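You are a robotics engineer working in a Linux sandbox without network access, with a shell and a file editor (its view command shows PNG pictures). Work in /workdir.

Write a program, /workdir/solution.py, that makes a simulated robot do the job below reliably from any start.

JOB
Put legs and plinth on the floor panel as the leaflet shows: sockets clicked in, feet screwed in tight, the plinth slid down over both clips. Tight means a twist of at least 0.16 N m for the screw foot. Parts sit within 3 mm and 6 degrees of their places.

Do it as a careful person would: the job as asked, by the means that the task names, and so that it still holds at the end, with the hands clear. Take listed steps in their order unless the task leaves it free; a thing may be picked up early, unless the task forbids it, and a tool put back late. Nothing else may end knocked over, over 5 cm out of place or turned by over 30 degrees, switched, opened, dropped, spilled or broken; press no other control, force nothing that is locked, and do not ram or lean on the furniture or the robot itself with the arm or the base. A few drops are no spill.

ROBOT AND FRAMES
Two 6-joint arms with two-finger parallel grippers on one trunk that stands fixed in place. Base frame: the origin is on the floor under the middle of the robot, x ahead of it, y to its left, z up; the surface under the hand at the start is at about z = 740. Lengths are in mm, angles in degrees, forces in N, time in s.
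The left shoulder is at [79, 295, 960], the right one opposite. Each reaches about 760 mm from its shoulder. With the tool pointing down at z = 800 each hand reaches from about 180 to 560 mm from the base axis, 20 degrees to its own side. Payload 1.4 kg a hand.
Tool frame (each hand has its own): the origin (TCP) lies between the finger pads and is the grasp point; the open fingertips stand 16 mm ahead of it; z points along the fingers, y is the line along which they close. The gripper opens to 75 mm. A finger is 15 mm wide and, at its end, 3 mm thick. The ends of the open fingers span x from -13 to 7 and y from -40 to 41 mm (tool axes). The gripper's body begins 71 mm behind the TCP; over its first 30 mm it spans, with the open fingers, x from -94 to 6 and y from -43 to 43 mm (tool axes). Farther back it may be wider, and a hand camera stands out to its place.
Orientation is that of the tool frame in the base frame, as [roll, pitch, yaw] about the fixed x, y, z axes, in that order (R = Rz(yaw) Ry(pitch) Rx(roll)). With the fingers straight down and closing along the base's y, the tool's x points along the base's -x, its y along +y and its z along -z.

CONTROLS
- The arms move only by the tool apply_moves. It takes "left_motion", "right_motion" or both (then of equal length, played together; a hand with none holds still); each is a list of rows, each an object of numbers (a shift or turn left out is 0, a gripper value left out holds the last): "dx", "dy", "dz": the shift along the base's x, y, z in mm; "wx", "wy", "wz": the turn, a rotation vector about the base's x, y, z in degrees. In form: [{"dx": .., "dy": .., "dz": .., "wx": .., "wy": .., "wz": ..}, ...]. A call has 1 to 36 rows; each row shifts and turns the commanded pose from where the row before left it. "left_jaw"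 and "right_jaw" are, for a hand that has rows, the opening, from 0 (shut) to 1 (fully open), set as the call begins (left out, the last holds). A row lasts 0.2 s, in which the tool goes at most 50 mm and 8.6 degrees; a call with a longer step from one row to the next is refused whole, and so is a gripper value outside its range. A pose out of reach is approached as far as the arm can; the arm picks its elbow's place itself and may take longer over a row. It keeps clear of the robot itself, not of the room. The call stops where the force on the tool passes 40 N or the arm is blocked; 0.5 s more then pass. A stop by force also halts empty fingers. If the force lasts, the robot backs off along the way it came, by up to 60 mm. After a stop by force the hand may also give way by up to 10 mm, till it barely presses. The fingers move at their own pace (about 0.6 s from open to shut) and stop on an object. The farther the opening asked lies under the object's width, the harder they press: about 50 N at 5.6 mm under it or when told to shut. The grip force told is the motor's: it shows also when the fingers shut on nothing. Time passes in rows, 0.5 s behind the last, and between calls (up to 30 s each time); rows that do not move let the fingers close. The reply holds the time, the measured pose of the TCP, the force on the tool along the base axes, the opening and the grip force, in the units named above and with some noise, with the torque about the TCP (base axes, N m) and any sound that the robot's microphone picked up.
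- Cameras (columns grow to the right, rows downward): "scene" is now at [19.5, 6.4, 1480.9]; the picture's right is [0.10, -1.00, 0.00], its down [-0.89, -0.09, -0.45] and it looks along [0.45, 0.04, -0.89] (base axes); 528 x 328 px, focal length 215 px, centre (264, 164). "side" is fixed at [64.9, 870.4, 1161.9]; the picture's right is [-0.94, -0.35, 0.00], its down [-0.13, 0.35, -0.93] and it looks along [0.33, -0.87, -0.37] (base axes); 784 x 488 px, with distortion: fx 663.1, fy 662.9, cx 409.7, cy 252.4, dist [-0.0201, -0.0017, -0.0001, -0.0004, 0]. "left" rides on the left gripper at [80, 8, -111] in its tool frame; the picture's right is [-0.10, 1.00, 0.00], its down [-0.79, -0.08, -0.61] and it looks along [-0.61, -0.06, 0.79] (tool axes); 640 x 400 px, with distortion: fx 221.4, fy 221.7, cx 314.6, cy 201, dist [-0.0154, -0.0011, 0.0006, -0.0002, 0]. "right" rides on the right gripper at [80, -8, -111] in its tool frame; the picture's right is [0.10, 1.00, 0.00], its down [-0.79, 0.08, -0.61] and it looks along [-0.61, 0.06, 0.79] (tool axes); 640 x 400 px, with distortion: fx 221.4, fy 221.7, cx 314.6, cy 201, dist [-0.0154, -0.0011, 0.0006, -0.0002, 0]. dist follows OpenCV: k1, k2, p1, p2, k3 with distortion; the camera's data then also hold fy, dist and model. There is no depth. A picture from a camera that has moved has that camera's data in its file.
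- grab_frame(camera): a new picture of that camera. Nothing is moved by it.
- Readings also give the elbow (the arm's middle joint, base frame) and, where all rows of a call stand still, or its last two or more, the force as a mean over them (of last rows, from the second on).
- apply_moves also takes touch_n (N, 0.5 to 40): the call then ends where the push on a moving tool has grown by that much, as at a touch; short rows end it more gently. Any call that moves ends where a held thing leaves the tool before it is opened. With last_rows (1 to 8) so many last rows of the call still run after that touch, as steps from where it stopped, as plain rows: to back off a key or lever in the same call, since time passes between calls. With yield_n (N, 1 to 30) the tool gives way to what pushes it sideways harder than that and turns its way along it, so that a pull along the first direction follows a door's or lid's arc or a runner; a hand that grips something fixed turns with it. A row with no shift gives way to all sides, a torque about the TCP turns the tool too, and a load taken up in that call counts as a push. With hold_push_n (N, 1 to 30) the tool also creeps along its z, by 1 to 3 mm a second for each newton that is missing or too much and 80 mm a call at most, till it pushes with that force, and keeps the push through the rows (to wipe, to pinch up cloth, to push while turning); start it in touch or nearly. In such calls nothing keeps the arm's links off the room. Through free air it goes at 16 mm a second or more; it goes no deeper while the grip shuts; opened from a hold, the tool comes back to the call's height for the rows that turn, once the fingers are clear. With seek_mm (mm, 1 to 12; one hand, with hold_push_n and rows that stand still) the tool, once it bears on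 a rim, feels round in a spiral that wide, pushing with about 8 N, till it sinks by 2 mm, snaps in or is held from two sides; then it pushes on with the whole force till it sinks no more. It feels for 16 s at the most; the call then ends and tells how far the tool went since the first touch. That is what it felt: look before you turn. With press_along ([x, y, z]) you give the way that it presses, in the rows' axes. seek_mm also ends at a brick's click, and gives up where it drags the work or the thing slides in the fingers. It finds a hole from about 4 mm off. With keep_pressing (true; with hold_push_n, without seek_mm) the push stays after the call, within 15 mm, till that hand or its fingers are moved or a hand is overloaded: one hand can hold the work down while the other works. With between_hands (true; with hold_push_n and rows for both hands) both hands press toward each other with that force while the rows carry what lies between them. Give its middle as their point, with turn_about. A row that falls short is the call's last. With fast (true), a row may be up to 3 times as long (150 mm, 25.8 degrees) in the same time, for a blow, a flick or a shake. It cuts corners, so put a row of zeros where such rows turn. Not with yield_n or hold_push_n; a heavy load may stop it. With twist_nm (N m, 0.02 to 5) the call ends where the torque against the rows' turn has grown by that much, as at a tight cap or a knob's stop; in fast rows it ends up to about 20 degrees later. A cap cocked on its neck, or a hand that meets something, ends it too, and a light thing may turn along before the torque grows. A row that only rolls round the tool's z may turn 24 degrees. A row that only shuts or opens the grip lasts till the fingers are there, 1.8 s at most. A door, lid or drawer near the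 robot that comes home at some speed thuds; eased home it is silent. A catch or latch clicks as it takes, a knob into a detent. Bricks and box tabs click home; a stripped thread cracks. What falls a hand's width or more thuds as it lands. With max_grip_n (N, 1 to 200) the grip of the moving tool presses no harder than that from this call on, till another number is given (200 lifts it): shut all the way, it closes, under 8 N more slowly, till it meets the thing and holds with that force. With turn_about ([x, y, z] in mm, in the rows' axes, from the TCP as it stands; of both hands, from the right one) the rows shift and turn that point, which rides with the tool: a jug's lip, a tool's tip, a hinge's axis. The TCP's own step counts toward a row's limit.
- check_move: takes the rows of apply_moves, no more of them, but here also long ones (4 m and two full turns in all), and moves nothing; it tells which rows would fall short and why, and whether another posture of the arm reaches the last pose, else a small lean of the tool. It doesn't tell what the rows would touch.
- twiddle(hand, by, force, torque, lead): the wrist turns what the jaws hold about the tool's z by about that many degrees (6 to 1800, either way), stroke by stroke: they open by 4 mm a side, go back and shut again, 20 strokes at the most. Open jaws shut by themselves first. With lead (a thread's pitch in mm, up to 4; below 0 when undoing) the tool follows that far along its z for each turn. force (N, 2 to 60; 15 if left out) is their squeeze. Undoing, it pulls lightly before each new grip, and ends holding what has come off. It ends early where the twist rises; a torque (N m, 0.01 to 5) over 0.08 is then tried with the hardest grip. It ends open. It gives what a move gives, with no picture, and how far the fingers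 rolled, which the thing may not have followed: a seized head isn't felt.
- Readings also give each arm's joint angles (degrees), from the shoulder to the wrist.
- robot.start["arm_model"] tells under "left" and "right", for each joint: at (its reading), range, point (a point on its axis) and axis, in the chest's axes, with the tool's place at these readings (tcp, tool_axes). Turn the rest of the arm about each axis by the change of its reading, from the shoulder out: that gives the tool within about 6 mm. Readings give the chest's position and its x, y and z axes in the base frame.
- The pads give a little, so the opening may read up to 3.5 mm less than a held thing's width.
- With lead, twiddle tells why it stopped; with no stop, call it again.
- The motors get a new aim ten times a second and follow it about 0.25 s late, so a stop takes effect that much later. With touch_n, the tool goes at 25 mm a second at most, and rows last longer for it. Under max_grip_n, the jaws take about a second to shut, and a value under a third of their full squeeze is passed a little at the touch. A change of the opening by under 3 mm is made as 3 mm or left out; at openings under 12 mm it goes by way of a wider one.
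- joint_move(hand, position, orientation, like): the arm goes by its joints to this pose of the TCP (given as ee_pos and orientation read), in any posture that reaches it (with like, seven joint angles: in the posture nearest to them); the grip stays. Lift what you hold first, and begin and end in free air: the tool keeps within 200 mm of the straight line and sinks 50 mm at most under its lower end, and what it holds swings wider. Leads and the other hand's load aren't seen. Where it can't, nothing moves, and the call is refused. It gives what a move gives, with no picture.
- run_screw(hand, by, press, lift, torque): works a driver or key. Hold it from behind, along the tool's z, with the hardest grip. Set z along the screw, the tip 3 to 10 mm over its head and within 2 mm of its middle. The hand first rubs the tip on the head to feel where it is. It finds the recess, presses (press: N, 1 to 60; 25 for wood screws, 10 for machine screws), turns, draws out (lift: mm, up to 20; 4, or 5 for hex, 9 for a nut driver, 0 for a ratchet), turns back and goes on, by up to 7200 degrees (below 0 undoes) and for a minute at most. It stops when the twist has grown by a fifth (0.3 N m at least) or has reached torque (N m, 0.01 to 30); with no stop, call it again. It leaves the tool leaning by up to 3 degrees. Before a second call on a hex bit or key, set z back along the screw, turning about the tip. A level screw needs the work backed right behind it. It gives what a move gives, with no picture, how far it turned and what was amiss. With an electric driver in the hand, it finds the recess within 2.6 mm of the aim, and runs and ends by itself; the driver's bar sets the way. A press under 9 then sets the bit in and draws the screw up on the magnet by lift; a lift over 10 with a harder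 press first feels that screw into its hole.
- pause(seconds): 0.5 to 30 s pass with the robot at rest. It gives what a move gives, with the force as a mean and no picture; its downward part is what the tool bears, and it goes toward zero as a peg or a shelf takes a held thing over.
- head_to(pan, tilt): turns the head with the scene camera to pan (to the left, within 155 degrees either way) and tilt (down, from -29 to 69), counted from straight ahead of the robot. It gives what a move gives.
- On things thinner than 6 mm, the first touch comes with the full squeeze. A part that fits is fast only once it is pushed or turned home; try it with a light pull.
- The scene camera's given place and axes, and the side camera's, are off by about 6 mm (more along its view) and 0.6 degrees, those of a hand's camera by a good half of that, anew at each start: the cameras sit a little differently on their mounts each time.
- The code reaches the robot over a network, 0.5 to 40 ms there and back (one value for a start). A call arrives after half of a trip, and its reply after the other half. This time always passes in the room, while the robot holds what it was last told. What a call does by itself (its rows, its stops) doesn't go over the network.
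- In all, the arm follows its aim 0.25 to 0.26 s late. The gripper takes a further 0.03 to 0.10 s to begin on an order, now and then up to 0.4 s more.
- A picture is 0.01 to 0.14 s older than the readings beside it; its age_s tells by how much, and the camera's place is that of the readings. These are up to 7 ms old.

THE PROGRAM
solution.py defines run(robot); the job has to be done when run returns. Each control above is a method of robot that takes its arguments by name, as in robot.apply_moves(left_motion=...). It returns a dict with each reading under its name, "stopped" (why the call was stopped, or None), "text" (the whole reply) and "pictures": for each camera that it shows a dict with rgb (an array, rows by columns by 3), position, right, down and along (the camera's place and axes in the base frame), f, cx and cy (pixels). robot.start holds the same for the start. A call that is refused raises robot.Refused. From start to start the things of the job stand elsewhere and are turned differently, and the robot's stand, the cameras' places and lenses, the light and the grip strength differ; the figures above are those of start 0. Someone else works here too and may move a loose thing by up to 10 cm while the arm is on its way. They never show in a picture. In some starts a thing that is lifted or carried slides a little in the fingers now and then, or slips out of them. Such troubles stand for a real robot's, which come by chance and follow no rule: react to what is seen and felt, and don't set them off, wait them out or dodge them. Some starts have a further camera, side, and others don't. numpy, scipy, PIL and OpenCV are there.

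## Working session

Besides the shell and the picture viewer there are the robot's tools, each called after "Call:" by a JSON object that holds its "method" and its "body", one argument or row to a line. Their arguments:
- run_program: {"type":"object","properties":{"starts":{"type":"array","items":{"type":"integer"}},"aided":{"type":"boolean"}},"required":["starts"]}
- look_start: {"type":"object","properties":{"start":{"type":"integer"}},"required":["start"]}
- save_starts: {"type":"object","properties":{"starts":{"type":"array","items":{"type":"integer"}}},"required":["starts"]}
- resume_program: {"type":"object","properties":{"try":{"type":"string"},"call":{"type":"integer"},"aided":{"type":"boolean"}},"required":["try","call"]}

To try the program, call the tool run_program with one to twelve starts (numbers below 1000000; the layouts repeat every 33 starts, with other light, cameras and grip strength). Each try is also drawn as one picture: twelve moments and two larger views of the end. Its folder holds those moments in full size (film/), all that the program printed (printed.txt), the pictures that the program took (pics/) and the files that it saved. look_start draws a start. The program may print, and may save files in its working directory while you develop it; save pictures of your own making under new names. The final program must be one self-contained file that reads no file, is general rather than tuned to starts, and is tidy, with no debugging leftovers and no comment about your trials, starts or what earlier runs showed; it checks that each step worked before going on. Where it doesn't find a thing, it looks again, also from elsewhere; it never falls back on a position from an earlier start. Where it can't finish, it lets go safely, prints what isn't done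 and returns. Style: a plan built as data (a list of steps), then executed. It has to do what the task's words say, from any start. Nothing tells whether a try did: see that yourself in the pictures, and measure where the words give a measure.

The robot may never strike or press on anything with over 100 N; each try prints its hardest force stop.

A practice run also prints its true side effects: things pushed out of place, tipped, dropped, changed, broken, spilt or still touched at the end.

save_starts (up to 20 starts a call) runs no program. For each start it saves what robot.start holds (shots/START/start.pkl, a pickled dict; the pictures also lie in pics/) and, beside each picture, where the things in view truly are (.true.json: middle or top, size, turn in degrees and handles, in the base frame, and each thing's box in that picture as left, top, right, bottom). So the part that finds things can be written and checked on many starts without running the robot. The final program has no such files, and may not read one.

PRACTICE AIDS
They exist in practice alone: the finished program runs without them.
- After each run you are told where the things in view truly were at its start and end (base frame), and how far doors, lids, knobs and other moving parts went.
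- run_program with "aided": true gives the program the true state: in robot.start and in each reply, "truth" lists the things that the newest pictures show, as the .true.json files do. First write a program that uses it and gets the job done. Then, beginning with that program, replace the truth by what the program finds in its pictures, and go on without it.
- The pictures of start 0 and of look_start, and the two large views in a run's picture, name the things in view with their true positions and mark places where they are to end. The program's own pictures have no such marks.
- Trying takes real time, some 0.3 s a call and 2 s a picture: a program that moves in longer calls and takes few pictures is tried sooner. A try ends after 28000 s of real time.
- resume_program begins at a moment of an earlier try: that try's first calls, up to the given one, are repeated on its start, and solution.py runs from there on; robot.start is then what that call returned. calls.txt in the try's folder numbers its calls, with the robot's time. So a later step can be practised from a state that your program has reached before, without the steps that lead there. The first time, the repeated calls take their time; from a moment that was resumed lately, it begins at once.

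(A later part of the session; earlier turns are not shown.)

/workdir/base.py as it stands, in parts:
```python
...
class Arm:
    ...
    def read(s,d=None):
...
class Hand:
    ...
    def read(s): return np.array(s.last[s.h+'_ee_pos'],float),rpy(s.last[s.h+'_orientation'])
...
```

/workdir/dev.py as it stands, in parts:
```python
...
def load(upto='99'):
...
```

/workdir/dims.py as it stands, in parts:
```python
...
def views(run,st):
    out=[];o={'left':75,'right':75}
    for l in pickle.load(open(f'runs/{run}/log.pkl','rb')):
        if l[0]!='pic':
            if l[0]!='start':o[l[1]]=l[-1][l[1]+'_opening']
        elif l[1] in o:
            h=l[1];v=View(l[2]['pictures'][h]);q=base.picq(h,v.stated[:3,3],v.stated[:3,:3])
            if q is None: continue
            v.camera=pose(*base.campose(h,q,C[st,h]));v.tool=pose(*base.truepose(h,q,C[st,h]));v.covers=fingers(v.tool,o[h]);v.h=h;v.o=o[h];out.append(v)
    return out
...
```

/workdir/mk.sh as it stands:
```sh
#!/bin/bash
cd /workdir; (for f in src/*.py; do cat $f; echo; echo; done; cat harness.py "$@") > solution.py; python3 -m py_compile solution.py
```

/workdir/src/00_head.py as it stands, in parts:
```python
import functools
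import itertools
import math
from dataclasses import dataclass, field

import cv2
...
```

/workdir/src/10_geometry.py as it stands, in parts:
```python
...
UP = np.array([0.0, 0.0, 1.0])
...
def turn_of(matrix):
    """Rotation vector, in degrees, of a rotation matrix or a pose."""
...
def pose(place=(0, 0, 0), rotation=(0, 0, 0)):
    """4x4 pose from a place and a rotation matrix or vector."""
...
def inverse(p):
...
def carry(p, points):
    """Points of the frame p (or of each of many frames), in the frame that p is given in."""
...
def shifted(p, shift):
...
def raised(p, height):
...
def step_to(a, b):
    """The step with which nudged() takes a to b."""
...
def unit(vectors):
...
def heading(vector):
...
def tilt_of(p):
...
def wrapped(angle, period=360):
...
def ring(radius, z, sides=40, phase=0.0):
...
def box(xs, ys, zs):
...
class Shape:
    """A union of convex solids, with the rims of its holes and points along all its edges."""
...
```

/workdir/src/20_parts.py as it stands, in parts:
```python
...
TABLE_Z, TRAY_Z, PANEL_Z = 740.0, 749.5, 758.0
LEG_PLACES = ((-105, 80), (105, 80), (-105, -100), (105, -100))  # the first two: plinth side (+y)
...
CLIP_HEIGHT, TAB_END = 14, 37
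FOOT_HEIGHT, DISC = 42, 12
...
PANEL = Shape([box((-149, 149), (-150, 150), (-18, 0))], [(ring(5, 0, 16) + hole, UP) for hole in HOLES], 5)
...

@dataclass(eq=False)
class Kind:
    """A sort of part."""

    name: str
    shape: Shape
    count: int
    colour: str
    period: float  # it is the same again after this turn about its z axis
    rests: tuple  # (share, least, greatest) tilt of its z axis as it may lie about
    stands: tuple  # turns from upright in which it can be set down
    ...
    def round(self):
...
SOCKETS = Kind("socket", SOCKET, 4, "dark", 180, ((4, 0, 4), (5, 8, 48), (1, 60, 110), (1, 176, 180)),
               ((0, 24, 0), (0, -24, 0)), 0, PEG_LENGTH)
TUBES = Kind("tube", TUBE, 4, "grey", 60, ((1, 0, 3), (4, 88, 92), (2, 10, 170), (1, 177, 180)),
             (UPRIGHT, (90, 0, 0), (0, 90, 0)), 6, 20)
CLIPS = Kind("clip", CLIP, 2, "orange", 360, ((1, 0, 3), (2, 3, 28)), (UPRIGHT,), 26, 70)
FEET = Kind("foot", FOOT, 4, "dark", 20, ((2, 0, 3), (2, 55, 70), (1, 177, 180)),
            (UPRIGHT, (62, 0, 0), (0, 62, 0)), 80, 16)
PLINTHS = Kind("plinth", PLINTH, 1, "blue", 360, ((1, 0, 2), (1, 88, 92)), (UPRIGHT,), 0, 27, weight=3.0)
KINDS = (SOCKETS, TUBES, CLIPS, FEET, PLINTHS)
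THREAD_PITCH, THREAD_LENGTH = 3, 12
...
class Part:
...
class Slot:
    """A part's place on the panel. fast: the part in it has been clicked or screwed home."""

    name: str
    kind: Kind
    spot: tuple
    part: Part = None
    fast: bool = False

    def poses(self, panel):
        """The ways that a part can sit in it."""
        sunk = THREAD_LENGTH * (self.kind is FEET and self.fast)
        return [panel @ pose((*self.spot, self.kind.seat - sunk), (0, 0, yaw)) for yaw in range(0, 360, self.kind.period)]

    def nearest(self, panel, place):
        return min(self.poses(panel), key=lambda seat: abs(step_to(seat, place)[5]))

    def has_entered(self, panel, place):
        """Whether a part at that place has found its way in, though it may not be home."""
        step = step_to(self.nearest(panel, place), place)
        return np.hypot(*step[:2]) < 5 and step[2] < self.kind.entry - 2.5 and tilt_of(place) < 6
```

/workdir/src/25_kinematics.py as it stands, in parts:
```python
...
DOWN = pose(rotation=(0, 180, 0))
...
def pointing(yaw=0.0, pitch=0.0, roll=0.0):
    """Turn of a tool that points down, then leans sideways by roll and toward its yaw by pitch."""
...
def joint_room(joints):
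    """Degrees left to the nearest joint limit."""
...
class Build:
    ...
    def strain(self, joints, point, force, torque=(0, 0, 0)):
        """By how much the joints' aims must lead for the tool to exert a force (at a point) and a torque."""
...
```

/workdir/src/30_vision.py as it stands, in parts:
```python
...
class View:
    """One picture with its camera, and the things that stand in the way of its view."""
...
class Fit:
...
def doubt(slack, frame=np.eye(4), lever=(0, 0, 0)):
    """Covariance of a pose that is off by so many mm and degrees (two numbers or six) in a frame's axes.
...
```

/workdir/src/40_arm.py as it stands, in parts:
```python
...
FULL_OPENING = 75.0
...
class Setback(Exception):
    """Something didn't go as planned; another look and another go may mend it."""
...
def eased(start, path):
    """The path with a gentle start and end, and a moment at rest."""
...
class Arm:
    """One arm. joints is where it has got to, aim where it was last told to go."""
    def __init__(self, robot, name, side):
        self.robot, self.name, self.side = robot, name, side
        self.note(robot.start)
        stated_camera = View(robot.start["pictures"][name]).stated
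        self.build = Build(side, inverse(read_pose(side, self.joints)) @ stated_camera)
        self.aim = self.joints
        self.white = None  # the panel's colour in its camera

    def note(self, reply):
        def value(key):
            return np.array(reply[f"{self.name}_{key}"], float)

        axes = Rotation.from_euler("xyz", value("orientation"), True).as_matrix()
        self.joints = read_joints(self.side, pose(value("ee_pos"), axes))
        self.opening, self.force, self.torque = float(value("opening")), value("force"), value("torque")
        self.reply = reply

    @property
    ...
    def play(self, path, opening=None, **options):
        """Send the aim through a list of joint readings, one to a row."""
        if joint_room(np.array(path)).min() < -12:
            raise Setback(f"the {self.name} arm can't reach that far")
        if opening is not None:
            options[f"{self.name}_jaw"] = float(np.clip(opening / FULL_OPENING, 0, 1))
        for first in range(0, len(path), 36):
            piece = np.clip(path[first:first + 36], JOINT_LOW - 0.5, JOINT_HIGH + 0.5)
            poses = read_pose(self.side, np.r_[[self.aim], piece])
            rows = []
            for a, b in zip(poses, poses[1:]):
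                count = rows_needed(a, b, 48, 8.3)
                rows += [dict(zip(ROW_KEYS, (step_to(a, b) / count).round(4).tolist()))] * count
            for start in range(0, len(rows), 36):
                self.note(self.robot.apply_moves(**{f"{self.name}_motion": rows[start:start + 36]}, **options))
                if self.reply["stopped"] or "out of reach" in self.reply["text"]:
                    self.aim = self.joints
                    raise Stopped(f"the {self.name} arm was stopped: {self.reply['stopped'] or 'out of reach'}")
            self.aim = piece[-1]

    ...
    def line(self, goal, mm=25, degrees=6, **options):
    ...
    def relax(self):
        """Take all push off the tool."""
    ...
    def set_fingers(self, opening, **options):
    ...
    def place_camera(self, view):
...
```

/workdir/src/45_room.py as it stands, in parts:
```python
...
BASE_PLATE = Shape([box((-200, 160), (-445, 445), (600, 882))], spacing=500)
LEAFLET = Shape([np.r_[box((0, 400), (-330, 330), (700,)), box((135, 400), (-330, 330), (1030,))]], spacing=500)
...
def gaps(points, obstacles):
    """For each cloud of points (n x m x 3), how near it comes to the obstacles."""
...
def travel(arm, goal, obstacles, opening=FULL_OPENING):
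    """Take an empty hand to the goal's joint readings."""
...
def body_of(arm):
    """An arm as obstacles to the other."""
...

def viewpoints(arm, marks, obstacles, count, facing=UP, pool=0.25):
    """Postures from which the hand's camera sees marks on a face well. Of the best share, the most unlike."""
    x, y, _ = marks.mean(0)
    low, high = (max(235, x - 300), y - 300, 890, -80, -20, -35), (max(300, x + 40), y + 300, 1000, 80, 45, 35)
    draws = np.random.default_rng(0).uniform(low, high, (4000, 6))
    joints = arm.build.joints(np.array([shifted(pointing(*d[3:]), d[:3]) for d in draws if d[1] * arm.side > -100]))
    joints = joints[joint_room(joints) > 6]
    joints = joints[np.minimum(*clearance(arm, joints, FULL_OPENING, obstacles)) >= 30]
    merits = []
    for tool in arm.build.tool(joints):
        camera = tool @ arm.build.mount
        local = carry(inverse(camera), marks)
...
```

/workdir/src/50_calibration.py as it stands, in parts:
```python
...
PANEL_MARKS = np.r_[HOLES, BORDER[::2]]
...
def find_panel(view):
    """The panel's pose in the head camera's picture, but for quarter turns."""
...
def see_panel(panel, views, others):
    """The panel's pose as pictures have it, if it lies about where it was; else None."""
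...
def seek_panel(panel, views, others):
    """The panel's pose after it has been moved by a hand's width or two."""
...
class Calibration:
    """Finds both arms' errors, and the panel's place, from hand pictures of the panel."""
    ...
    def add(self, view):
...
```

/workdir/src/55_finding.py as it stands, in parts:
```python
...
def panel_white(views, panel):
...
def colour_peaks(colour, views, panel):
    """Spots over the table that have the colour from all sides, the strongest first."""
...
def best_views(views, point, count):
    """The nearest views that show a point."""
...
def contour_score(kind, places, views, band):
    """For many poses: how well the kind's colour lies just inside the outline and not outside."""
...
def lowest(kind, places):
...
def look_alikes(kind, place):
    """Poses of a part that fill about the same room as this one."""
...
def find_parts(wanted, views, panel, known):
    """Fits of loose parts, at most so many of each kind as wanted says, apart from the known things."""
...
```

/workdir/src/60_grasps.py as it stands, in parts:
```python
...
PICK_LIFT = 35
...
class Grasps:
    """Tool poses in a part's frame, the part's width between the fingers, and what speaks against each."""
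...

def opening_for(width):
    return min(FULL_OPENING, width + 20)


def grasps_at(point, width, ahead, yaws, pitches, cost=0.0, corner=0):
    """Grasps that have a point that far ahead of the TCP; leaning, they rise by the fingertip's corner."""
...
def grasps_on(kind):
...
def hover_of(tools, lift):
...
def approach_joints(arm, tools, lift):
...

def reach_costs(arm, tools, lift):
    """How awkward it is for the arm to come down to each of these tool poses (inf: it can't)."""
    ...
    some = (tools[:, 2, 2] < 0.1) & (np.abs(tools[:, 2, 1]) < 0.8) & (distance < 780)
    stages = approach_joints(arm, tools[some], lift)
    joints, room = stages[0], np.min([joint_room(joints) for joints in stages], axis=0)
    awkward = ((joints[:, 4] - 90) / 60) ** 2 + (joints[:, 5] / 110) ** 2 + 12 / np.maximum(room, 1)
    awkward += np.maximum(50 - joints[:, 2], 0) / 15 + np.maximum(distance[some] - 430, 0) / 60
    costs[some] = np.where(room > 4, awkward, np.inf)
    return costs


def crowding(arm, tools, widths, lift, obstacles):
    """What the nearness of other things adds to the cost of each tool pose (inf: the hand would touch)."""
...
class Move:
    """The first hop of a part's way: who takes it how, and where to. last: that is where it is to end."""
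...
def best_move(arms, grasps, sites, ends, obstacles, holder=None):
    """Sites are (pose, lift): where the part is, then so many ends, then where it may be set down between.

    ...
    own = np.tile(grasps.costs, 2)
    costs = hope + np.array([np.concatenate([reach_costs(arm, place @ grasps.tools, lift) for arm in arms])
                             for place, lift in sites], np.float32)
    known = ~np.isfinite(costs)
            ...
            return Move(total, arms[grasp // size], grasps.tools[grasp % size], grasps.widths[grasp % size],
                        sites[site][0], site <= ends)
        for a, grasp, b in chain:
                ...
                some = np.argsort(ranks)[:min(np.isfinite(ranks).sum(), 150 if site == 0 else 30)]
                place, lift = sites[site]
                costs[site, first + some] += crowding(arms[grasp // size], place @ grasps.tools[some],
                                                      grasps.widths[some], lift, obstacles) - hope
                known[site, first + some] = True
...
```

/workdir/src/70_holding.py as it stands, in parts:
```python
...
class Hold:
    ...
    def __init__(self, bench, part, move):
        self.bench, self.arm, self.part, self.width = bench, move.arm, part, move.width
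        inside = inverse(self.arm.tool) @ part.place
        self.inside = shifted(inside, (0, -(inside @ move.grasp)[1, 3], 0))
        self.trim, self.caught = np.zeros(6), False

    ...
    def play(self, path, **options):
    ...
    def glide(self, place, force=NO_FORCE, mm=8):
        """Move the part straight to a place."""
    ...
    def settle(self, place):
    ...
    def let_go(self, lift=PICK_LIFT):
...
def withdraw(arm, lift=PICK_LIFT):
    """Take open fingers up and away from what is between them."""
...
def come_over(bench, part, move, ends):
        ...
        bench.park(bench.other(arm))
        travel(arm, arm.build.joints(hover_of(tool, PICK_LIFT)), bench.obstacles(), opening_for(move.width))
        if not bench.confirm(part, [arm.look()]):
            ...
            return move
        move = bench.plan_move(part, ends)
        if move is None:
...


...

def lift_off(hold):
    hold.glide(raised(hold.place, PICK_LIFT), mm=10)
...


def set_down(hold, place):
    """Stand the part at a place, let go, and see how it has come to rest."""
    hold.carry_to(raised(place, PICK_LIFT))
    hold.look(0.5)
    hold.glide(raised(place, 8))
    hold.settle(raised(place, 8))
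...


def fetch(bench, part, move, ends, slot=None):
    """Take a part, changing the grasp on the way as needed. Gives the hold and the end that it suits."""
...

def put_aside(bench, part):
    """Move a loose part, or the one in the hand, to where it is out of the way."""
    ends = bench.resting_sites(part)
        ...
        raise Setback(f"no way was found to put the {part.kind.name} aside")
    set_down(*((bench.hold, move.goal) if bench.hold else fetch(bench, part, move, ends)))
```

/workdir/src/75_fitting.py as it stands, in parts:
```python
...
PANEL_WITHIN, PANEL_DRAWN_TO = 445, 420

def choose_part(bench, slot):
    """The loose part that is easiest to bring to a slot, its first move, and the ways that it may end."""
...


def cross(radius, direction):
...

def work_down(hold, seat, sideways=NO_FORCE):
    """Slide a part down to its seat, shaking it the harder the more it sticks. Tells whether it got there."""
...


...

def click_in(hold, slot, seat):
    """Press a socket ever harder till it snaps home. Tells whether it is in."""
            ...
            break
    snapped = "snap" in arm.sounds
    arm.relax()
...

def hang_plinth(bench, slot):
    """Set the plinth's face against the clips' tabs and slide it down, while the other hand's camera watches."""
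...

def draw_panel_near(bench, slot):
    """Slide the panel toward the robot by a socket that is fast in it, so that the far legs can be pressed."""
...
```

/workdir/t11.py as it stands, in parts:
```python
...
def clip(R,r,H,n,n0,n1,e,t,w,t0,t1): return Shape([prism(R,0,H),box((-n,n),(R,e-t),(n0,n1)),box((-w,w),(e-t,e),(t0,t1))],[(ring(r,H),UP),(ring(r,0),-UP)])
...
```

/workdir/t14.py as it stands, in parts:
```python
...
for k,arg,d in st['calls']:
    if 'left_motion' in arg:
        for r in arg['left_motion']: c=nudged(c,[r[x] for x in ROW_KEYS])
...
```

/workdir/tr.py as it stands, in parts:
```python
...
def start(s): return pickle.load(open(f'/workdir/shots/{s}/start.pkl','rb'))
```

```bash
cd /workdir; cat > src/78_screwing.py <<'E'
# ---------------------------------------------------------------- screwing feet tight

LONGEST_STROKE, TURN_PER_ROW = 160, 7
SNUG, TIGHT = 0.17, 0.48  # N m: where the quick strokes end, and where the last small steps do
DISC_WIDTH, DISC_OPENING = 54, 66


def disc_grasps(foot, pitch, yaws):
    """Tool poses with the fingertips on the rim of the disc of a foot whose origin is at that point."""
    point = foot + UP * (FOOT_HEIGHT - DISC + 3.5)
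    return np.array([tool for tool, _, _ in grasps_at(point, DISC_WIDTH, 16, yaws, (pitch,), corner=5)])


@dataclass
class Stroke:
    """A hand's clockwise turn about a foot's axis, from the first yaw to the last."""

    arm: Arm
    pitch: float
    first: float
    last: float

    @property
    def yaw(self):
        middle = (self.first + self.last) / 2
        return middle + wrapped(heading(self.arm.tool[:, 1]) - 90 - middle)

    def aims(self, foot, start, end, push=0.0, sink=0.0):
        count = 1 + math.ceil(abs(end - start) / TURN_PER_ROW)
        tools = shifted(disc_grasps(foot, self.pitch, np.linspace(start, end, count)), np.linspace(0, -sink * UP, count))
        return np.array([joints + self.arm.build.strain(joints, foot, -UP * push) for joints in self.arm.build.joints(tools)])

    def turn(self, foot, sink):
        """Turn the gripped foot as far as the stroke goes, the end in small steps. Tells whether it has got tight."""
        arm = self.arm
        try:
            arm.play(eased(arm.aim, self.aims(foot, self.first, self.last, 1.5, sink)), twist_nm=SNUG)
            return False
        except Stopped:
            arm.play([arm.aim])
        for _ in range(40):
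            if arm.torque[2] > TIGHT or self.yaw < self.last:
                break
            before, after = self.aims(foot, self.yaw, self.yaw - 2)
            arm.play([arm.aim + after - before] * 2)
        return arm.torque[2] > TIGHT


def choose_stroke(bench, slot):
    yaws, options = np.arange(270, -271, -10), []
    foot = carry(bench.panel, (*slot.spot, FEET.seat - THREAD_LENGTH))
    for arm, pitch in itertools.product(bench.arms, range(-20, 51, 10)):
        tools = disc_grasps(foot, pitch, yaws)
        costs = reach_costs(arm, tools, Site(pose(foot)))
        some = np.isfinite(costs)
        costs[some] += crowding(arm, tools[some], np.full(some.sum(), DISC_WIDTH), PICK_LIFT, bench.obstacles(slot.part))
        for length in range(3, LONGEST_STROKE // 10 + 1):
            means = np.lib.stride_tricks.sliding_window_view(costs, length + 1).mean(1)
            first = means.argmin()
            options.append((means[first] + abs(pitch + 5) / 20 + 60 / length, Stroke(arm, pitch, yaws[first], yaws[first + length])))
    cost, stroke = min(options, key=lambda option: option[0])
    if np.isinf(cost):
        raise Setback(f"{slot.name} can't be turned from anywhere")
    return stroke


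def tighten(bench, slot):
    """Turn a foot stroke by stroke, following it down its thread, till the twist is well over what is asked."""
    stroke, part = choose_stroke(bench, slot), slot.part
    arm, sweep = stroke.arm, stroke.first - stroke.last
    bench.park(bench.other(arm))
    hover = hover_of(disc_grasps(part.place[:3, 3], stroke.pitch, [stroke.first])[0], PICK_LIFT)
    bench.go(arm, arm.build.joints(hover), DISC_OPENING)
    view = arm.look()
    bottom = carry(bench.measure_panel(view), (*slot.spot, FEET.seat - THREAD_LENGTH))[2]
    if not bench.confirm(part, [view]) or not slot.has_entered(bench.panel, part.place):
        bench.unseat(slot)
        raise Setback(f"{slot.name} isn't in its tube")
    foot = part.place[:3, 3].copy()
    tool = disc_grasps(foot, stroke.pitch, [stroke.first])[0]
    arm.line(raised(tool, PICK_LIFT))
    arm.line(tool, 10)
    arm.settle(tool)
    for _ in range(math.ceil(1.7 * 360 * THREAD_LENGTH / THREAD_PITCH / sweep) + 1):
        arm.set_fingers(0)
        if abs(arm.opening - DISC_WIDTH) > 5:
            break
        sink = np.clip(foot[2] - bottom, 0, sweep * THREAD_PITCH / 360)
        slot.fast = stroke.turn(foot, sink)
        foot[2] -= sink
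        part.place = pose(foot)
        arm.relax()
        if slot.fast:
            break
        arm.set_fingers(DISC_OPENING)
        arm.play(eased(arm.aim, stroke.aims(foot, stroke.yaw, stroke.first)))
    arm.set_fingers(DISC_OPENING)
    withdraw(arm)
    if not slot.fast:
        raise Setback(f"{slot.name} didn't get tight")
    bench.check(slot, arm)
E
cat > src/80_plan.py <<'E'
# ---------------------------------------------------------------- the plan

MOST_SETBACKS, MOST_SETBACKS_A_STEP = 24, 7


@dataclass
class Step:
    name: str
    done: Callable[[], bool]
    do: Callable[[], None]
    setbacks: int = 0


def free_hands(bench):
    """Let go of what is held: where it is if it is caught there or has gone, else where it can stand."""
    hold = bench.hold
    if hold is None:
        return
    hold.arm.relax()
    if hold.caught or not hold.firm:
        return hold.let_go()
    hold.part.place = hold.place
    withdraw(hold.arm, 20)
    move = bench.plan_move(hold.part, bench.resting_sites(hold.part), regrasp=False)
    set_down(hold, move.goal if move else hold.source)


def take_stock(bench):
    free_hands(bench)
    bench.survey()


def steps_for(bench, slot):
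    steps = [
        Step(f"make room for {slot.name}", lambda: slot.part or not bench.in_the_way(slot),
             lambda: put_aside(bench, bench.in_the_way(slot)[0])),
        Step(f"put in {slot.name}", lambda: slot.part,
             lambda: (hang_plinth if slot.kind is PLINTHS else put_in)(bench, slot)),
    ]
    if slot.kind is FEET:
        steps.append(Step(f"screw {slot.name} tight", lambda: slot.fast, lambda: tighten(bench, slot)))
    return steps


def assembly_steps(bench):
    """The leaflet's steps: sockets (the nearest first), tubes, clips, plinth, feet."""
    first, *sockets = sorted(bench.slots[:SOCKETS.count], key=lambda slot: slot.poses(bench.panel)[0][0, 3])
    return [
        *steps_for(bench, first),
        Step("draw the panel within reach", lambda: bench.panel[0, 3] < PANEL_WITHIN or all(s.part for s in sockets),
             lambda: draw_panel_near(bench, first)),
        *(step for slot in sockets + bench.slots[SOCKETS.count:] for step in steps_for(bench, slot)),
        Step("look the work over", lambda: bench.inspected, bench.inspect),
    ]


def execute(bench, plan):
    """Do the first step that isn't done, again and again. Tells whether all have got done."""
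    for _ in range(3 * len(plan) + 3 * MOST_SETBACKS):
        step = next((step for step in plan if not step.done()), None)
        if step is None:
            return True
        if step.setbacks >= MOST_SETBACKS_A_STEP or bench.setbacks >= MOST_SETBACKS:
            break
        try:
            step.do()
        except (Setback, bench.robot.Refused) as trouble:
            print(f"{step.name}: {trouble}")
            step.setbacks, bench.setbacks, bench.surveyed = step.setbacks + 1, bench.setbacks + 1, False
    return False


def stand_clear(bench):
    for action in (free_hands, free_hands, lambda _: bench.hold and bench.hold.let_go(),
                   *(functools.partial(Bench.park, arm=arm, wary=True) for arm in bench.arms * 2)):
        with contextlib.suppress(Setback, bench.robot.Refused):
            action(bench)


def run(robot):
    bench = Bench(robot)
    plan = [Step("find the panel and the parts", lambda: bench.surveyed, lambda: take_stock(bench))]
    if execute(bench, plan):
        plan += assembly_steps(bench)
        execute(bench, plan)
    stand_clear(bench)
    undone = [slot.name for slot in bench.slots if not slot.done]
    print(f"Not done: {', '.join(undone)}." if undone else "All parts are in place.")
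E
python3 - <<'E'
import re
def sub(f,a,b,n=1):
    s=open(f).read(); assert s.count(a)>=1,(f,a); open(f,'w').write(s.replace(a,b) if n==0 else s.replace(a,b,n))
sub('src/00_head.py','import functools\n','import contextlib\nimport functools\n')
sub('src/00_head.py','from dataclasses import dataclass, field\n','from collections.abc import Callable\nfrom dataclasses import dataclass\n')
sub('src/20_parts.py','''    part: Part = None
    fast: bool = False
''','''    part: Part = None
    fast: bool = False
    doubts: int = 0

    @property
    def done(self):
        return self.part is not None and (self.fast or self.kind is not FEET)
''')
sub('src/20_parts.py','''        return np.hypot(*step[:2]) < 5 and step[2] < self.kind.entry - 2.5 and tilt_of(place) < 6
''','''        return np.hypot(*step[:2]) < 5 and step[2] < self.kind.entry - 2.5 and tilt_of(place) < 6

    def holds(self, seat, place, leeway=1.0):
        """Whether a part at that place is home."""
        limits = np.array([3, 3, 3, 4, 4, 180 if self.kind.round else 4])
        return bool((np.abs(step_to(seat, place)) < leeway * limits).all())
''')
sub('src/40_arm.py','''        self.robot, self.name, self.side = robot, name, side
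''','''        self.robot, self.name, self.side, self.sounds = robot, name, side, []
''')
sub('src/40_arm.py','''        self.reply = reply
''','''        self.sounds += [reply["heard"]] if reply.get("heard") else []
        self.reply = reply
''')
sub('src/75_fitting.py','''"snap" in arm.sounds''','''any("snap" in sound for sound in arm.sounds)''')
# grasps: sites
sub('src/60_grasps.py','''def opening_for(width):''','''@dataclass
class Site:
    """A pose of a part, how far it has to be free to rise from there, and whether it is to be pressed there."""

    place: np.ndarray
    lift: float = PICK_LIFT
    pressed: bool = False


def opening_for(width):''')
sub('src/60_grasps.py','''def reach_costs(arm, tools, lift):''','''def lag_under(arm, joints, point, force):
    """How far the tool trails its aim as it presses down on a point."""
    aim = joints + arm.build.strain(joints, point, -UP * force)
    return np.linalg.norm(arm.build.tool(aim)[:3, 3] - arm.build.tool(joints)[:3, 3]) + 4 * max(0, -joint_room(aim))


def reach_costs(arm, tools, site):''')
sub('src/60_grasps.py','approach_joints(arm, tools[some], lift)\n    joints, room','approach_joints(arm, tools[some], site.lift)\n    joints, room')
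sub('src/60_grasps.py','''    costs[some] = np.where(room > 4, awkward, np.inf)
    return costs


def crowding''','''    for k in np.flatnonzero((room > 4) & site.pressed):
        awkward[k] += (lag_under(arm, joints[k], site.place[:3, 3], 30) / 90) ** 3
    costs[some] = np.where(room > 4, awkward, np.inf)
    return costs


def crowding''')
sub('src/60_grasps.py','"""Sites are (pose, lift): where the part is,','"""The sites are: where the part is,')
sub('src/60_grasps.py','''reach_costs(arm, place @ grasps.tools, lift) for arm in arms])
                             for place, lift in sites]''','''reach_costs(arm, site.place @ grasps.tools, site) for arm in arms])
                             for site in sites]''')
sub('src/60_grasps.py','sites[site][0], site <= ends','sites[site].place, site <= ends')
sub('src/60_grasps.py','''                place, lift = sites[site]
                costs[site, first + some] += crowding(arms[grasp // size], place @ grasps.tools[some],
                                                      grasps.widths[some], lift, obstacles) - hope''','''                costs[site, first + some] += crowding(arms[grasp // size], sites[site].place @ grasps.tools[some],
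                                                      grasps.widths[some], sites[site].lift, obstacles) - hope''')
sub('src/70_holding.py','''        inside = inverse(self.arm.tool) @ part.place
''','''        self.source, inside = part.place, inverse(self.arm.tool) @ part.place
''')
sub('src/70_holding.py','''        travel(arm, arm.build.joints(hover_of(tool, PICK_LIFT)), bench.obstacles(), opening_for(move.width))''','''        bench.go(arm, arm.build.joints(hover_of(tool, PICK_LIFT)), opening_for(move.width))''')
sub('src/70_holding.py','''    hold.look(0.5)
    hold.glide(raised(place, 8))''','''    with contextlib.suppress(Setback):
        hold.look(0.5)
    hold.glide(raised(place, 8))''')
sub('src/70_holding.py','''    set_down(*((bench.hold, move.goal) if bench.hold else fetch(bench, part, move, ends)))''','''    set_down(*fetch(bench, part, move, ends))''')
sub('src/70_holding.py','"""Move a loose part, or the one in the hand, to where','"""Move a loose part to where')
E
cat > src/65_bench.py <<'E'
# ---------------------------------------------------------------- knowing what is where

LOOKOUTS = ((470, 230, 930, 0, 25), (360, 230, 920, 0, 0), (260, 240, 930, 0, -12),
            (270, 450, 930, 10, -12), (370, 450, 920, 0, 0), (470, 430, 930, 0, 25))  # x, y, z, yaw, pitch
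PARKING = (270, 430, 960, 20, 5)
RESTING_SPOTS = ((0, -10), (0, -85), (0, 55), (-85, -10), (85, -10))  # on the panel, between the legs
UNSEEN_THINGS = Shape([box((150, 900), (-700, 700), (700, 858))], spacing=900)
BUMP = Shape([box((-7, 7), (-7, 7), (-30, 0))], spacing=50)


def posture(arm, x, y, z, yaw, pitch):
    return arm.build.joints(shifted(pointing(yaw * arm.side, pitch), (x, y * arm.side, z)))


def leg_slots(kind, count=4):
    return [Slot(f"{kind.name} {k + 1}", kind, spot) for k, spot in enumerate(LEG_PLACES[:count])]


def centre_of(part):
    return carry(part.place, part.kind.middle)


def gap_from(kind, place, obstacles):
    return gaps(carry(place, kind.shape.points[::3])[None], obstacles)[0]


class Bench:
    """The two arms, and what is known of the panel and the parts."""

    def __init__(self, robot):
        self.robot = robot
        self.arms = [Arm(robot, "left", 1), Arm(robot, "right", -1)]
        self.panel = self.first_panel = self.hold = None
        self.loose, self.bumps, self.setbacks = [], [], 0
        self.calibrated = self.surveyed = self.inspected = False
        self.slots = [*leg_slots(SOCKETS), *leg_slots(TUBES), *leg_slots(CLIPS, 2),
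                      Slot("the plinth", PLINTHS, (0, LEG_PLACES[0][1] + TAB_END + 1.5)), *leg_slots(FEET)]

    def other(self, arm):
        return self.arms[arm is self.arms[0]]

    @property
    def parts(self):
        return self.loose + [slot.part for slot in self.slots if slot.part]

    def things(self, but=None):
        """Shapes and poses of the parts."""
        return [(part.kind.shape, part.place) for part in self.parts if part is not but]

    def obstacles(self, but=None, wary=False):
        """wary: things may stand where they aren't known to."""
        obstacles = [(BASE_PLATE, pose()), *self.bumps, *self.things(but)]
        if self.panel is not None:
            obstacles += [(PANEL, self.panel), (LEAFLET, pose((self.first_panel[0, 3] + 230, self.first_panel[1, 3], 0)))]
        return obstacles + [(UNSEEN_THINGS, pose())] * wary

    def missing(self):
        counts = {kind: kind.count - sum(part.kind is kind for part in self.parts) for kind in KINDS}
        return {kind: count for kind, count in counts.items() if count}

    def entered_by(self, part):
        return [slot for slot in self.slots if slot.kind is part.kind and slot.has_entered(self.panel, part.place)]

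    def in_the_way(self, slot):
        room = [(slot.kind.shape, slot.poses(self.panel)[0])]
        return [part for part in self.loose if not self.entered_by(part) and gap_from(part.kind, part.place, room) < 14]

    def unseat(self, slot):
        self.loose.append(slot.part)
        slot.part, slot.fast = None, False

    # -- moving empty hands

    def go(self, arm, joints, opening=FULL_OPENING, wary=False):
        travel(arm, joints, self.obstacles(wary=wary) + body_of(self.other(arm)), opening)

    def park(self, arm, wary=False):
        goal = posture(arm, *PARKING)
        if np.abs(arm.aim - goal).max() > 2:
            self.go(arm, goal, wary=wary)

    def watch(self, arm, marks, facing):
        """Post a hand where its camera sees what the other is doing."""
        postures = viewpoints(arm, marks, self.obstacles() + body_of(self.other(arm)), 1, facing)
        if not postures:
            raise Setback("there is no room for the second hand's camera")
        self.go(arm, postures[0])

    def pictures(self, arm, postures):
        self.park(self.other(arm), wary=True)
        for joints in postures:
            self.go(arm, joints, wary=True)
            yield arm.look()

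    def pictures_of(self, arm, marks, count, pool):
        return self.pictures(arm, viewpoints(arm, marks, self.obstacles(wary=True), count, pool=pool, seed=self.setbacks))

    def lookout_pictures(self, arm):
        """Pictures of the table on the arm's side; after each setback, from somewhat other places."""
        spread = np.array([25, 45, 0, 20, 4]) * bool(self.setbacks)
        lookouts = LOOKOUTS + np.random.default_rng(self.setbacks).uniform(-spread, spread, (len(LOOKOUTS), 5))
        postures = [posture(arm, *lookout) for lookout in lookouts]
        return list(self.pictures(arm, [joints for joints in postures if joint_room(joints) > 1]))

    # -- the panel

    def calibrate(self):
        """Find the panel, and by it the errors of both arms. Gives the pictures that were taken."""
        for arm in self.arms:
            self.park(arm, wary=True)
        for pan, tilt in ((0, 62), (12, 55), (-12, 68)):
            self.robot.head_to(pan=pan - 3 * self.setbacks, tilt=tilt - 2 * self.setbacks)
            panel = find_panel(View(self.robot.grab_frame(camera="scene")["pictures"]["scene"]))
            if panel is not None:
                break
        else:
            raise Setback("the floor panel wasn't found")
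        self.panel = self.first_panel = panel
        calibration, views = Calibration(self.arms, panel), []
        for arm in self.arms:
            sighted = 0
            for count in (8, 13):
                if sighted < 6:
                    for view in self.pictures_of(arm, carry(calibration.panel, PANEL_MARKS), count, 0.25):
                        sighted += bool(calibration.add(view))
                        views.append(view)
            if sighted < 6:
                raise Setback(f"the {arm.name} hand's camera didn't make out the floor panel")
            views += self.lookout_pictures(arm)
        self.panel = self.first_panel = calibration.panel
        for view in views:
            view.arm.place_camera(view)
        for arm in self.arms:
            arm.white = panel_white([view for view in views if view.arm is arm], self.panel)
        self.calibrated = True
        return views

    def move_panel(self, seen):
        panel = pose((*seen[:2, 3], PANEL_Z), (0, 0, heading(seen[:, 0])))
        for slot in self.slots:
            if slot.part:
                slot.part.place = panel @ inverse(self.panel) @ slot.part.place
        self.panel = panel

    def measure_panel(self, view):
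        """The panel's pose as one picture has it: what is left of the arm's errors shifts it as it does all else there."""
        seen = see_panel(self.panel, [view], self.things())
        if seen is None:
            raise Setback("the floor panel isn't where it was")
        self.move_panel(seen)
        return seen

    # -- the parts

    def confirm(self, part, views, least=0.42, spread=1.0):
        """Refine a loose part's pose by pictures. Tells whether it is there."""
        kind = part.kind
        slack = spread * np.array((4, 4, 2.5, 1, 1, 2) if kind is PLINTHS else (4, 4, 2.5, 3, 3, 20 if kind is TUBES else 6))
        guesses = look_alikes(kind, part.place)
        for slot in self.entered_by(part):
            depth = part.place[2, 3] - slot.poses(self.panel)[0][2, 3]
            guesses = [raised(part.place, -fall) for fall in np.arange(0, max(depth, 0) + 6, 6)]
        fits = [locate(kind.shape, guess, views, doubt(slack, guess), self.things(part)) for guess in guesses]
        fit = max(fits, key=lambda f: f.support + 0.03 * (f is fits[0]))
        there = fit.support > least and fit.seen > 15 and contour_score(kind, fit.place[None], views, 2.5)[0] > 0.12
        if there:
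            part.place = fit.place
        return there

    def sits(self, slot, views, panel, leeway):
        """Whether the slot's part is in its place, for all that the pictures show."""
        kind, seat = slot.kind, slot.nearest(panel, slot.part.place)
        slack = (2, 2, 2, 0.7, 0.7, 0.7) if kind is PLINTHS else (2.5, 2.5, 3.5, 2, 2, 4)
        fit = locate(kind.shape, seat, views, doubt(slack, seat), self.things(slot.part))
        return fit.seen < 25 or (fit.support > 0.35 / leeway and slot.holds(seat, fit.place, leeway))

    def check(self, slot, arm):
        """See that a part which has been let go sits as it should."""
        view = arm.look()
        if not self.sits(slot, [view], self.measure_panel(view), 1 + slot.fast + 0.25 * slot.doubts):
            slot.doubts += 1
            self.unseat(slot)
            raise Setback(f"{slot.name} doesn't sit as it should")
        slot.part.place = slot.nearest(self.panel, slot.part.place)

    def look_over_panel(self):
        """Find the panel again and see that the uppermost parts on it are still in. Gives the pictures."""
        views = [view for arm in self.arms for view in self.pictures_of(arm, carry(self.panel, PANEL_MARKS), 3, 0.25)]
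        seen = see_panel(self.panel, views, self.things())
        seen = seek_panel(self.panel, views, []) if seen is None else seen
        if seen is None:
            raise Setback("the floor panel wasn't found again")
        self.move_panel(seen)
        for index, slot in reversed(list(enumerate(self.slots))):
            covered = any(later.part and (later.spot == slot.spot or (later.kind, slot.kind) == (PLINTHS, CLIPS))
                          for later in self.slots[index + 1:])
            screwing = slot.kind is FEET and not slot.fast
            if slot.part and not covered and not screwing and not self.sits(slot, views, seen, 2):
                self.unseat(slot)
        return views

    def find_loose(self, views):
        """Find all parts that aren't in yet; what the pictures leave unexplained is looked at from nearer."""
        self.loose = [part for part in self.loose if self.confirm(part, best_views(views, centre_of(part), 4), 0.48)]
        visited = []
        for closer in (True, True, False):
            known = [(PANEL, self.panel), *self.things()]
            self.loose += [Part(kind, fit.place) for kind, fit, _ in find_parts(self.missing(), views, self.panel, known)]
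            for kind, count in self.missing().items() if closer else ():
                spots = [spot for spot in colour_peaks(kind.colour, views, self.panel)
                         if gaps(spot[None, None], [(PANEL, self.panel), *self.things()])[0] > 8
                         and all(np.linalg.norm(spot - other) > 80 for other in visited)]
                for spot in spots[:count + 1]:
                    visited.append(spot)
                    views = views + list(self.pictures_of(self.arms[int(spot[1] < 0)], spot + ring(40, 0, 8), 2, 0.04))

    def survey(self):
        if self.calibrated:
            views = self.look_over_panel()
            views += [view for arm in self.arms[::-1] if self.loose or self.missing() for view in self.lookout_pictures(arm)]
        else:
            views = self.calibrate()
        self.find_loose(views)
        self.surveyed = True

    def inspect(self):
        self.look_over_panel()
        self.surveyed = self.inspected = not self.loose

    # -- planning moves

    def resting_sites(self, part):
        """Where a part can be set down: on the panel, out of the way of all that is to go on it."""
        kind = part.kind
        others = self.things(part) + [(slot.kind.shape, slot.poses(self.panel)[0]) for slot in self.slots if not slot.part]
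        turns = [turn(stand) for stand in kind.stands]
        spots = list(carry(self.panel, np.c_[RESTING_SPOTS, np.zeros(len(RESTING_SPOTS))]))
        if kind is TUBES and abs(tilt_of(part.place) - 90) < 20:
            axis = part.place[:3, 2]
            turns = [*turns[:1], turn(unit(np.cross(UP, axis)) * (90 - tilt_of(part.place))) @ part.place[:3, :3]]
        if kind is PLINTHS:
            others = self.things(part)
            if abs(tilt_of(part.place) - 90) < 8 and lowest(kind, part.place) < TABLE_Z + 5:
                spots.append(np.r_[centre_of(part)[:2], TABLE_Z])
        sites = []
        for spot, axes, yaw in itertools.product(spots, turns, range(0, 360, 30)):
            axes = turn(UP * (yaw + heading(self.panel[:, 0]))) @ axes
            place = pose(spot - axes @ kind.middle, axes)
            place = raised(place, spot[2] - lowest(kind, place))
            if gap_from(kind, place, others) > 20:
                sites.append(Site(place))
        return sites

    def plan_move(self, part, ends, regrasp=True):
        """The first hop on a part's best way to one of the ends; with regrasp, also by way of rests."""
        grasps, hold = grasps_on(part.kind), self.hold
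        chance = np.random.default_rng(self.setbacks).uniform(0, min(self.setbacks, 2), len(grasps.costs))
        grasps = Grasps(grasps.tools, grasps.widths, grasps.costs + chance)
        if hold:
            grasps = Grasps(np.r_[grasps.tools, [inverse(hold.inside)]], np.r_[grasps.widths, hold.width], np.r_[grasps.costs, 0])
        sites = [Site(part.place), *ends, *(self.resting_sites(part) if regrasp else ())]
        return best_move(self.arms, grasps, sites, len(ends), self.obstacles(part), hold and hold.arm) if ends else None
E
python3 - <<'E'
def sub(f,a,b,n=1):
    s=open(f).read(); assert s.count(a)>=1,(f,a); open(f,'w').write(s.replace(a,b) if n==0 else s.replace(a,b,n))
sub('/workdir/src/45_room.py','facing=UP, pool=0.25):','facing=UP, pool=0.25, seed=0):')
sub('/workdir/src/45_room.py','default_rng(0).uniform(low','default_rng(seed).uniform(low')
E
cat > harness.py <<'E'
import os, pickle, threading, time, traceback, sys, io
np.set_printoptions(precision=1, suppress=True, linewidth=200)
def watchdog(sec):
    t = threading.Timer(sec, lambda: os._exit(3)); t.daemon = True; t.start()
LOGF = []
def log(*a):
    if not LOGF: LOGF.append(open('log.txt', 'w'))
    print(*a, file=LOGF[0], flush=True)
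class Spy:
    """counts calls; keeps truth"""
    def __init__(s, r): s.r = r; s.start = r.start; s.Refused = r.Refused; s.n = 0; s.pic = 0; s.t = 0; s.truth = list(r.start.get('truth') or []); s.calls = open('trace.txt', 'w')
    def __getattr__(s, k):
        f = getattr(s.r, k)
        def g(**a):
            try: d = f(**a)
            except s.Refused as e: s.n += 1; log('REFUSED', k, e); raise
            s.n += 1; s.t = d.get('time', s.t)
            if d.get('truth'): s.truth = d['truth']
            h = 'left' if 'left_motion' in a else 'right'
            if k == 'apply_moves':
                print(s.n, s.t, h[0], len(a[h + '_motion']), {x: round(y, 2) for x, y in a.items() if 'motion' not in x} or '', d[h + '_ee_pos'], 'F', d[h + '_force'], 'T', d[h + '_torque'], 'o', d[h + '_opening'], d.get('heard') or '', d['stopped'] or '', file=s.calls, flush=True)
            if d.get('stopped') or d.get('heard'): log(f'   !! #{s.n}', d.get('stopped'), d.get('heard'))
            return d
        return g
G = globals(); SPY = []; DEPTH = [0]; VIEWS = []
NAMED = ['SOCKETS', 'TUBES', 'CLIPS', 'FEET', 'PLINTHS', 'BUMP']
CLASSES = ['Bench', 'Arm', 'Build', 'Part', 'Slot', 'Hold']
class P(pickle.Pickler):
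    def persistent_id(s, o):
        if isinstance(o, Spy): return 'robot'
        if isinstance(o, (Kind, Shape)): return [n for n in NAMED if G[n] is o][0]
        if isinstance(o, type) and o.__name__ in CLASSES: return o.__name__
class U(pickle.Unpickler):
    def persistent_load(s, n): return SPY[0] if n == 'robot' else G[n]
def checkpoint(bench):
    for a in bench.arms: a.reply = {k: v for k, v in a.reply.items() if k != 'pictures'}
    P(open(f'cp{SPY[0].n}.pkl', 'wb')).dump(bench)
def brief(x):
    if isinstance(x, np.ndarray) and x.shape == (4, 4): return f'<{x[:3, 3].round(1)} y{heading(x[:, 0]):.0f} t{tilt_of(x):.0f}>'
    if isinstance(x, Part): return f'{x.kind.name}{brief(x.place)}'
    if isinstance(x, (Slot, Arm)): return x.name
    if isinstance(x, Move):
        return f'Move({x.cost:.1f} {x.arm.name} w{x.width:.0f} at goal {turn_of(x.goal @ x.grasp @ DOWN).round()} {brief(x.goal)} {"last" if x.last else "rest"})'
    if isinstance(x, Fit): return f'Fit({x.support:.2f} n{x.seen:.0f})'
    if isinstance(x, Stroke): return f'Stroke({x.arm.name} {x.pitch} {x.first} {x.last})'
    if isinstance(x, (tuple, list)): return ' '.join(map(brief, x[:3])) if len(x) < 4 else ''
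    if isinstance(x, (bool, np.bool_)) or x is None: return str(x)
    if isinstance(x, (float, int)): return f'{x:.1f}'
    return ''
def truth_near(kind, place):
    c = [t for t in SPY[0].truth if t['name'].endswith(kind.name)]
    if not c: return ''
    m = carry(place, kind.middle); t = min(c, key=lambda t: np.linalg.norm(np.array(t['centre']) - m))
    return f'TRUE d{(m - t["centre"]).round()} y{t["yaw"]:.0f} t{t["tilt"]}'
def trace(owner, name, post=None, pre=False):
    f = owner[name] if isinstance(owner, dict) else getattr(owner, name)
    def g(*a, **k):
        ind = ' ' * DEPTH[0]; t = time.time()
        if pre: log(f'{ind}{name}(', *filter(None, map(brief, a)), f') #{SPY[0].n}'); DEPTH[0] += 1
        try: r = f(*a, **k)
        finally: DEPTH[0] -= pre
        if post: log(f'{ind}{name} #{SPY[0].n}', post(r, *a), *([f'({time.time() - t:.0f}s)'] if time.time() - t > 6 else []))
        return r
    if isinstance(owner, dict): owner[name] = g
    else: setattr(owner, name, g)
FITS = []
_locate = locate
def locate(shape, guess, *a, **k):
    f = _locate(shape, guess, *a, **k); FITS.append((shape, f, step_to(guess, f.place))); return f
def fits():
    s = ' '.join(f'{"P" if sh is PANEL else ""}{f.support:.2f}/{f.seen:.0f}{d.round().astype(int)}'.replace('  ', ' ').replace('[ ', '[') for sh, f, d in FITS[-4:]); FITS.clear(); return s
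_look = Arm.look
def look(arm):
    v = _look(arm); VIEWS.append((arm.name, SPY[0].n, v.joints, v.opening)); return v
Arm.look = look
def state(h, seat): return f'e{step_to(seat, h.place).round(1)} F{h.arm.force}'
for n in ('put_in', 'hang_plinth', 'tighten', 'draw_panel_near', 'put_aside', 'free_hands', 'set_down'): trace(G, n, pre=True)
trace(G, 'choose_part', lambda r, *a: brief(r[:2]))
trace(G, 'choose_stroke', lambda r, *a: brief(r))
trace(G, 'take', lambda h, b, p, m: f'o{h.arm.opening} e{step_to(p.place @ m.grasp, h.arm.tool).round(1)} tool {turn_of(h.arm.tool @ DOWN).round()}')
trace(G, 'lift_off', lambda r, h: fits() + ' ' + truth_near(h.part.kind, h.place))
trace(G, 'work_down', lambda r, h, seat, *a: f'{r} ' + state(h, seat))
trace(G, 'click_in', lambda r, h, slot, seat: f'{r}')
trace(Hold, 'stir', lambda r, h, place, f, sw: f'{np.linalg.norm(sw[0]):.0f} ' + state(h, place))
trace(Hold, 'sight', lambda seat, h, *a: fits() + ' ' + state(h, seat))
trace(Stroke, 'turn', lambda r, s, foot, sink: f'{r} yaw {s.yaw:.0f} z{foot[2]:.1f} tcp {s.arm.tool[:3, 3].round(1)} F{s.arm.force} T{s.arm.torque[2]:.2f}')
trace(Bench, 'confirm', lambda r, b, p, *a: f'{r} {brief(p)} {fits()} ' + truth_near(p.kind, p.place))
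trace(Bench, 'sits', lambda r, b, s, v, panel, l: f'{r} {s.name} {fits()} ' + truth_near(s.kind, s.nearest(panel, s.part.place)))
trace(Bench, 'plan_move', lambda r, b, p, *a: brief(r))
trace(Bench, 'calibrate', lambda r, b: brief(b.panel))
trace(Bench, 'survey', lambda r, b: f'panel {brief(b.panel)} missing {[(k.name, n) for k, n in b.missing().items()]}' + ''.join('\n      ' + brief(p) for p in b.loose))
_Step = Step
def Step(name, done, do):
    def do2():
        log(f'== {name} #{SPY[0].n} t={SPY[0].t} real={time.time() - T0:.0f}'); checkpoint(BENCH[0])
        if any(name.startswith(s) for s in STOP_AT): raise KeyboardInterrupt
        try: do()
        except Setback as e: log('SETBACK', e); raise
    return _Step(name, done, do2)
_Bench = Bench; BENCH = []; T0 = time.time(); RESUME = None; STOP_AT = ()
_run = run
def run(robot):
    watchdog(9000); SPY.append(Spy(robot)); spy = SPY[0]
    def make(_):
        if RESUME:
            G['Bench'] = _Bench; BENCH.append(U(open(f'/workdir/runs/{RESUME[0]}/cp{RESUME[1]}.pkl', 'rb')).load()); spy.n = RESUME[1]
        else: G['Bench'] = _Bench; BENCH.append(_Bench(spy))
        return BENCH[0]
    G['Bench'] = make
    try: _run(spy)
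    except KeyboardInterrupt: pass
    except Exception: log(traceback.format_exc()); print('CRASH', traceback.format_exc()[-300:])
    log(f'END #{spy.n} t={spy.t} real={time.time() - T0:.0f}')
    pickle.dump(dict(views=VIEWS, errors=[a.build.errors for a in BENCH[0].arms], mounts=[a.build.stated_mount for a in BENCH[0].arms], white=[a.white for a in BENCH[0].arms], panel=BENCH[0].first_panel), open('views.pkl', 'wb'))
E
cat > lint.py <<'E'
import ast,builtins,glob,symtable,sys
src=''.join(open(f).read()+'\n' for f in sorted(glob.glob('/workdir/src/*.py')))
top=symtable.symtable(src,'s','exec'); names={s.get_name() for s in top.get_symbols() if s.is_assigned() or s.is_imported() or s.is_namespace()}
used=set()
def walk(t):
    for s in t.get_symbols():
        if s.is_global() and s.is_referenced():
            used.add(s.get_name())
            if s.get_name() not in names and not hasattr(builtins,s.get_name()): print('undefined',s.get_name(),'in',t.get_name())
        if t.get_type()=='function' and s.is_local() and not s.is_referenced() and s.get_name() not in('_','self') and not any(s.get_name() in [x.get_name() for x in c.get_symbols()] for c in t.get_children()): print('unused local',s.get_name(),'in',t.get_name())
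    for c in t.get_children(): walk(c)
walk(top); print('unused',sorted(names-used-{'run'}))
tree=ast.parse(src); attrs={n.attr for n in ast.walk(tree) if isinstance(n,ast.Attribute)}
for c in tree.body:
    if isinstance(c,ast.ClassDef):
        for f in c.body:
            if isinstance(f,ast.FunctionDef) and f.name not in attrs and not f.name.startswith('__'): print('unused method',c.name,f.name)
print('long lines',sum(len(l)>125 for l in src.split('\n')),'lines',src.count('\n'))
E
python3 lint.py; ./mk.sh && python3 -c "import solution"
```

```text
unused local normal in __init__
unused local smooth in __init__
unused local points in distance
unused local .0 in genexpr
unused local .0 in genexpr
unused local panel in poses
unused local sunk in poses
unused local .0 in genexpr
unused local shape in fit_edges
unused local others in fit_edges
unused local .0 in genexpr
unused local edges in locate
unused local .0 in genexpr
unused local times in eased
unused local .0 in genexpr
unused local cube in body_of
unused local spots in find_panel
unused local .0 in genexpr
unused local builds in misfit
unused local panel in misfit
unused local points in panel_white
unused local around in best_views
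unused local .0 in genexpr
unused local place in look_alikes
unused local centre in look_alikes
unused local .0 in genexpr
unused local .0 in genexpr
unused local .0 in genexpr
unused local point in grasps_at
unused local width in grasps_at
unused local ahead in grasps_at
unused local pitches in grasps_at
unused local cost in grasps_at
unused local corner in grasps_at
unused local .0 in genexpr
unused local arm in approach_joints
unused local obstacles in crowding
unused local origins in cheapest_chain
unused local .0 in genexpr
unused local kind in leg_slots
unused local but in things
unused local .0 in genexpr
unused local part in entered_by
unused local room in in_the_way
unused local slack in confirm
unused local .0 in genexpr
unused local .0 in genexpr
unused local .0 in genexpr
unused local radius in cross
unused local .0 in genexpr
unused local push in aims
unused local .0 in genexpr
unused local .0 in genexpr
unused local .0 in genexpr
unused local .0 in genexpr
unused ['levelled']
long lines 6 lines 2050
```

```bash
cd /workdir; sed -i '/unused local/d' lint.py; cat > lg.sh <<'E'
#!/bin/bash
# lg.sh START [RUN]
d=$(ls -d /workdir/runs/${2:-*}_start$1 | tail -1); sed 's/\([^ ]\)  */\1 /g; s/\[ /[/g; s/ \]/]/g; s/-0\. /0 /g; s/\. / /g; s/\.\]/]/g' $d/log.txt
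E
./mk.sh
```

```text
(no output)
```

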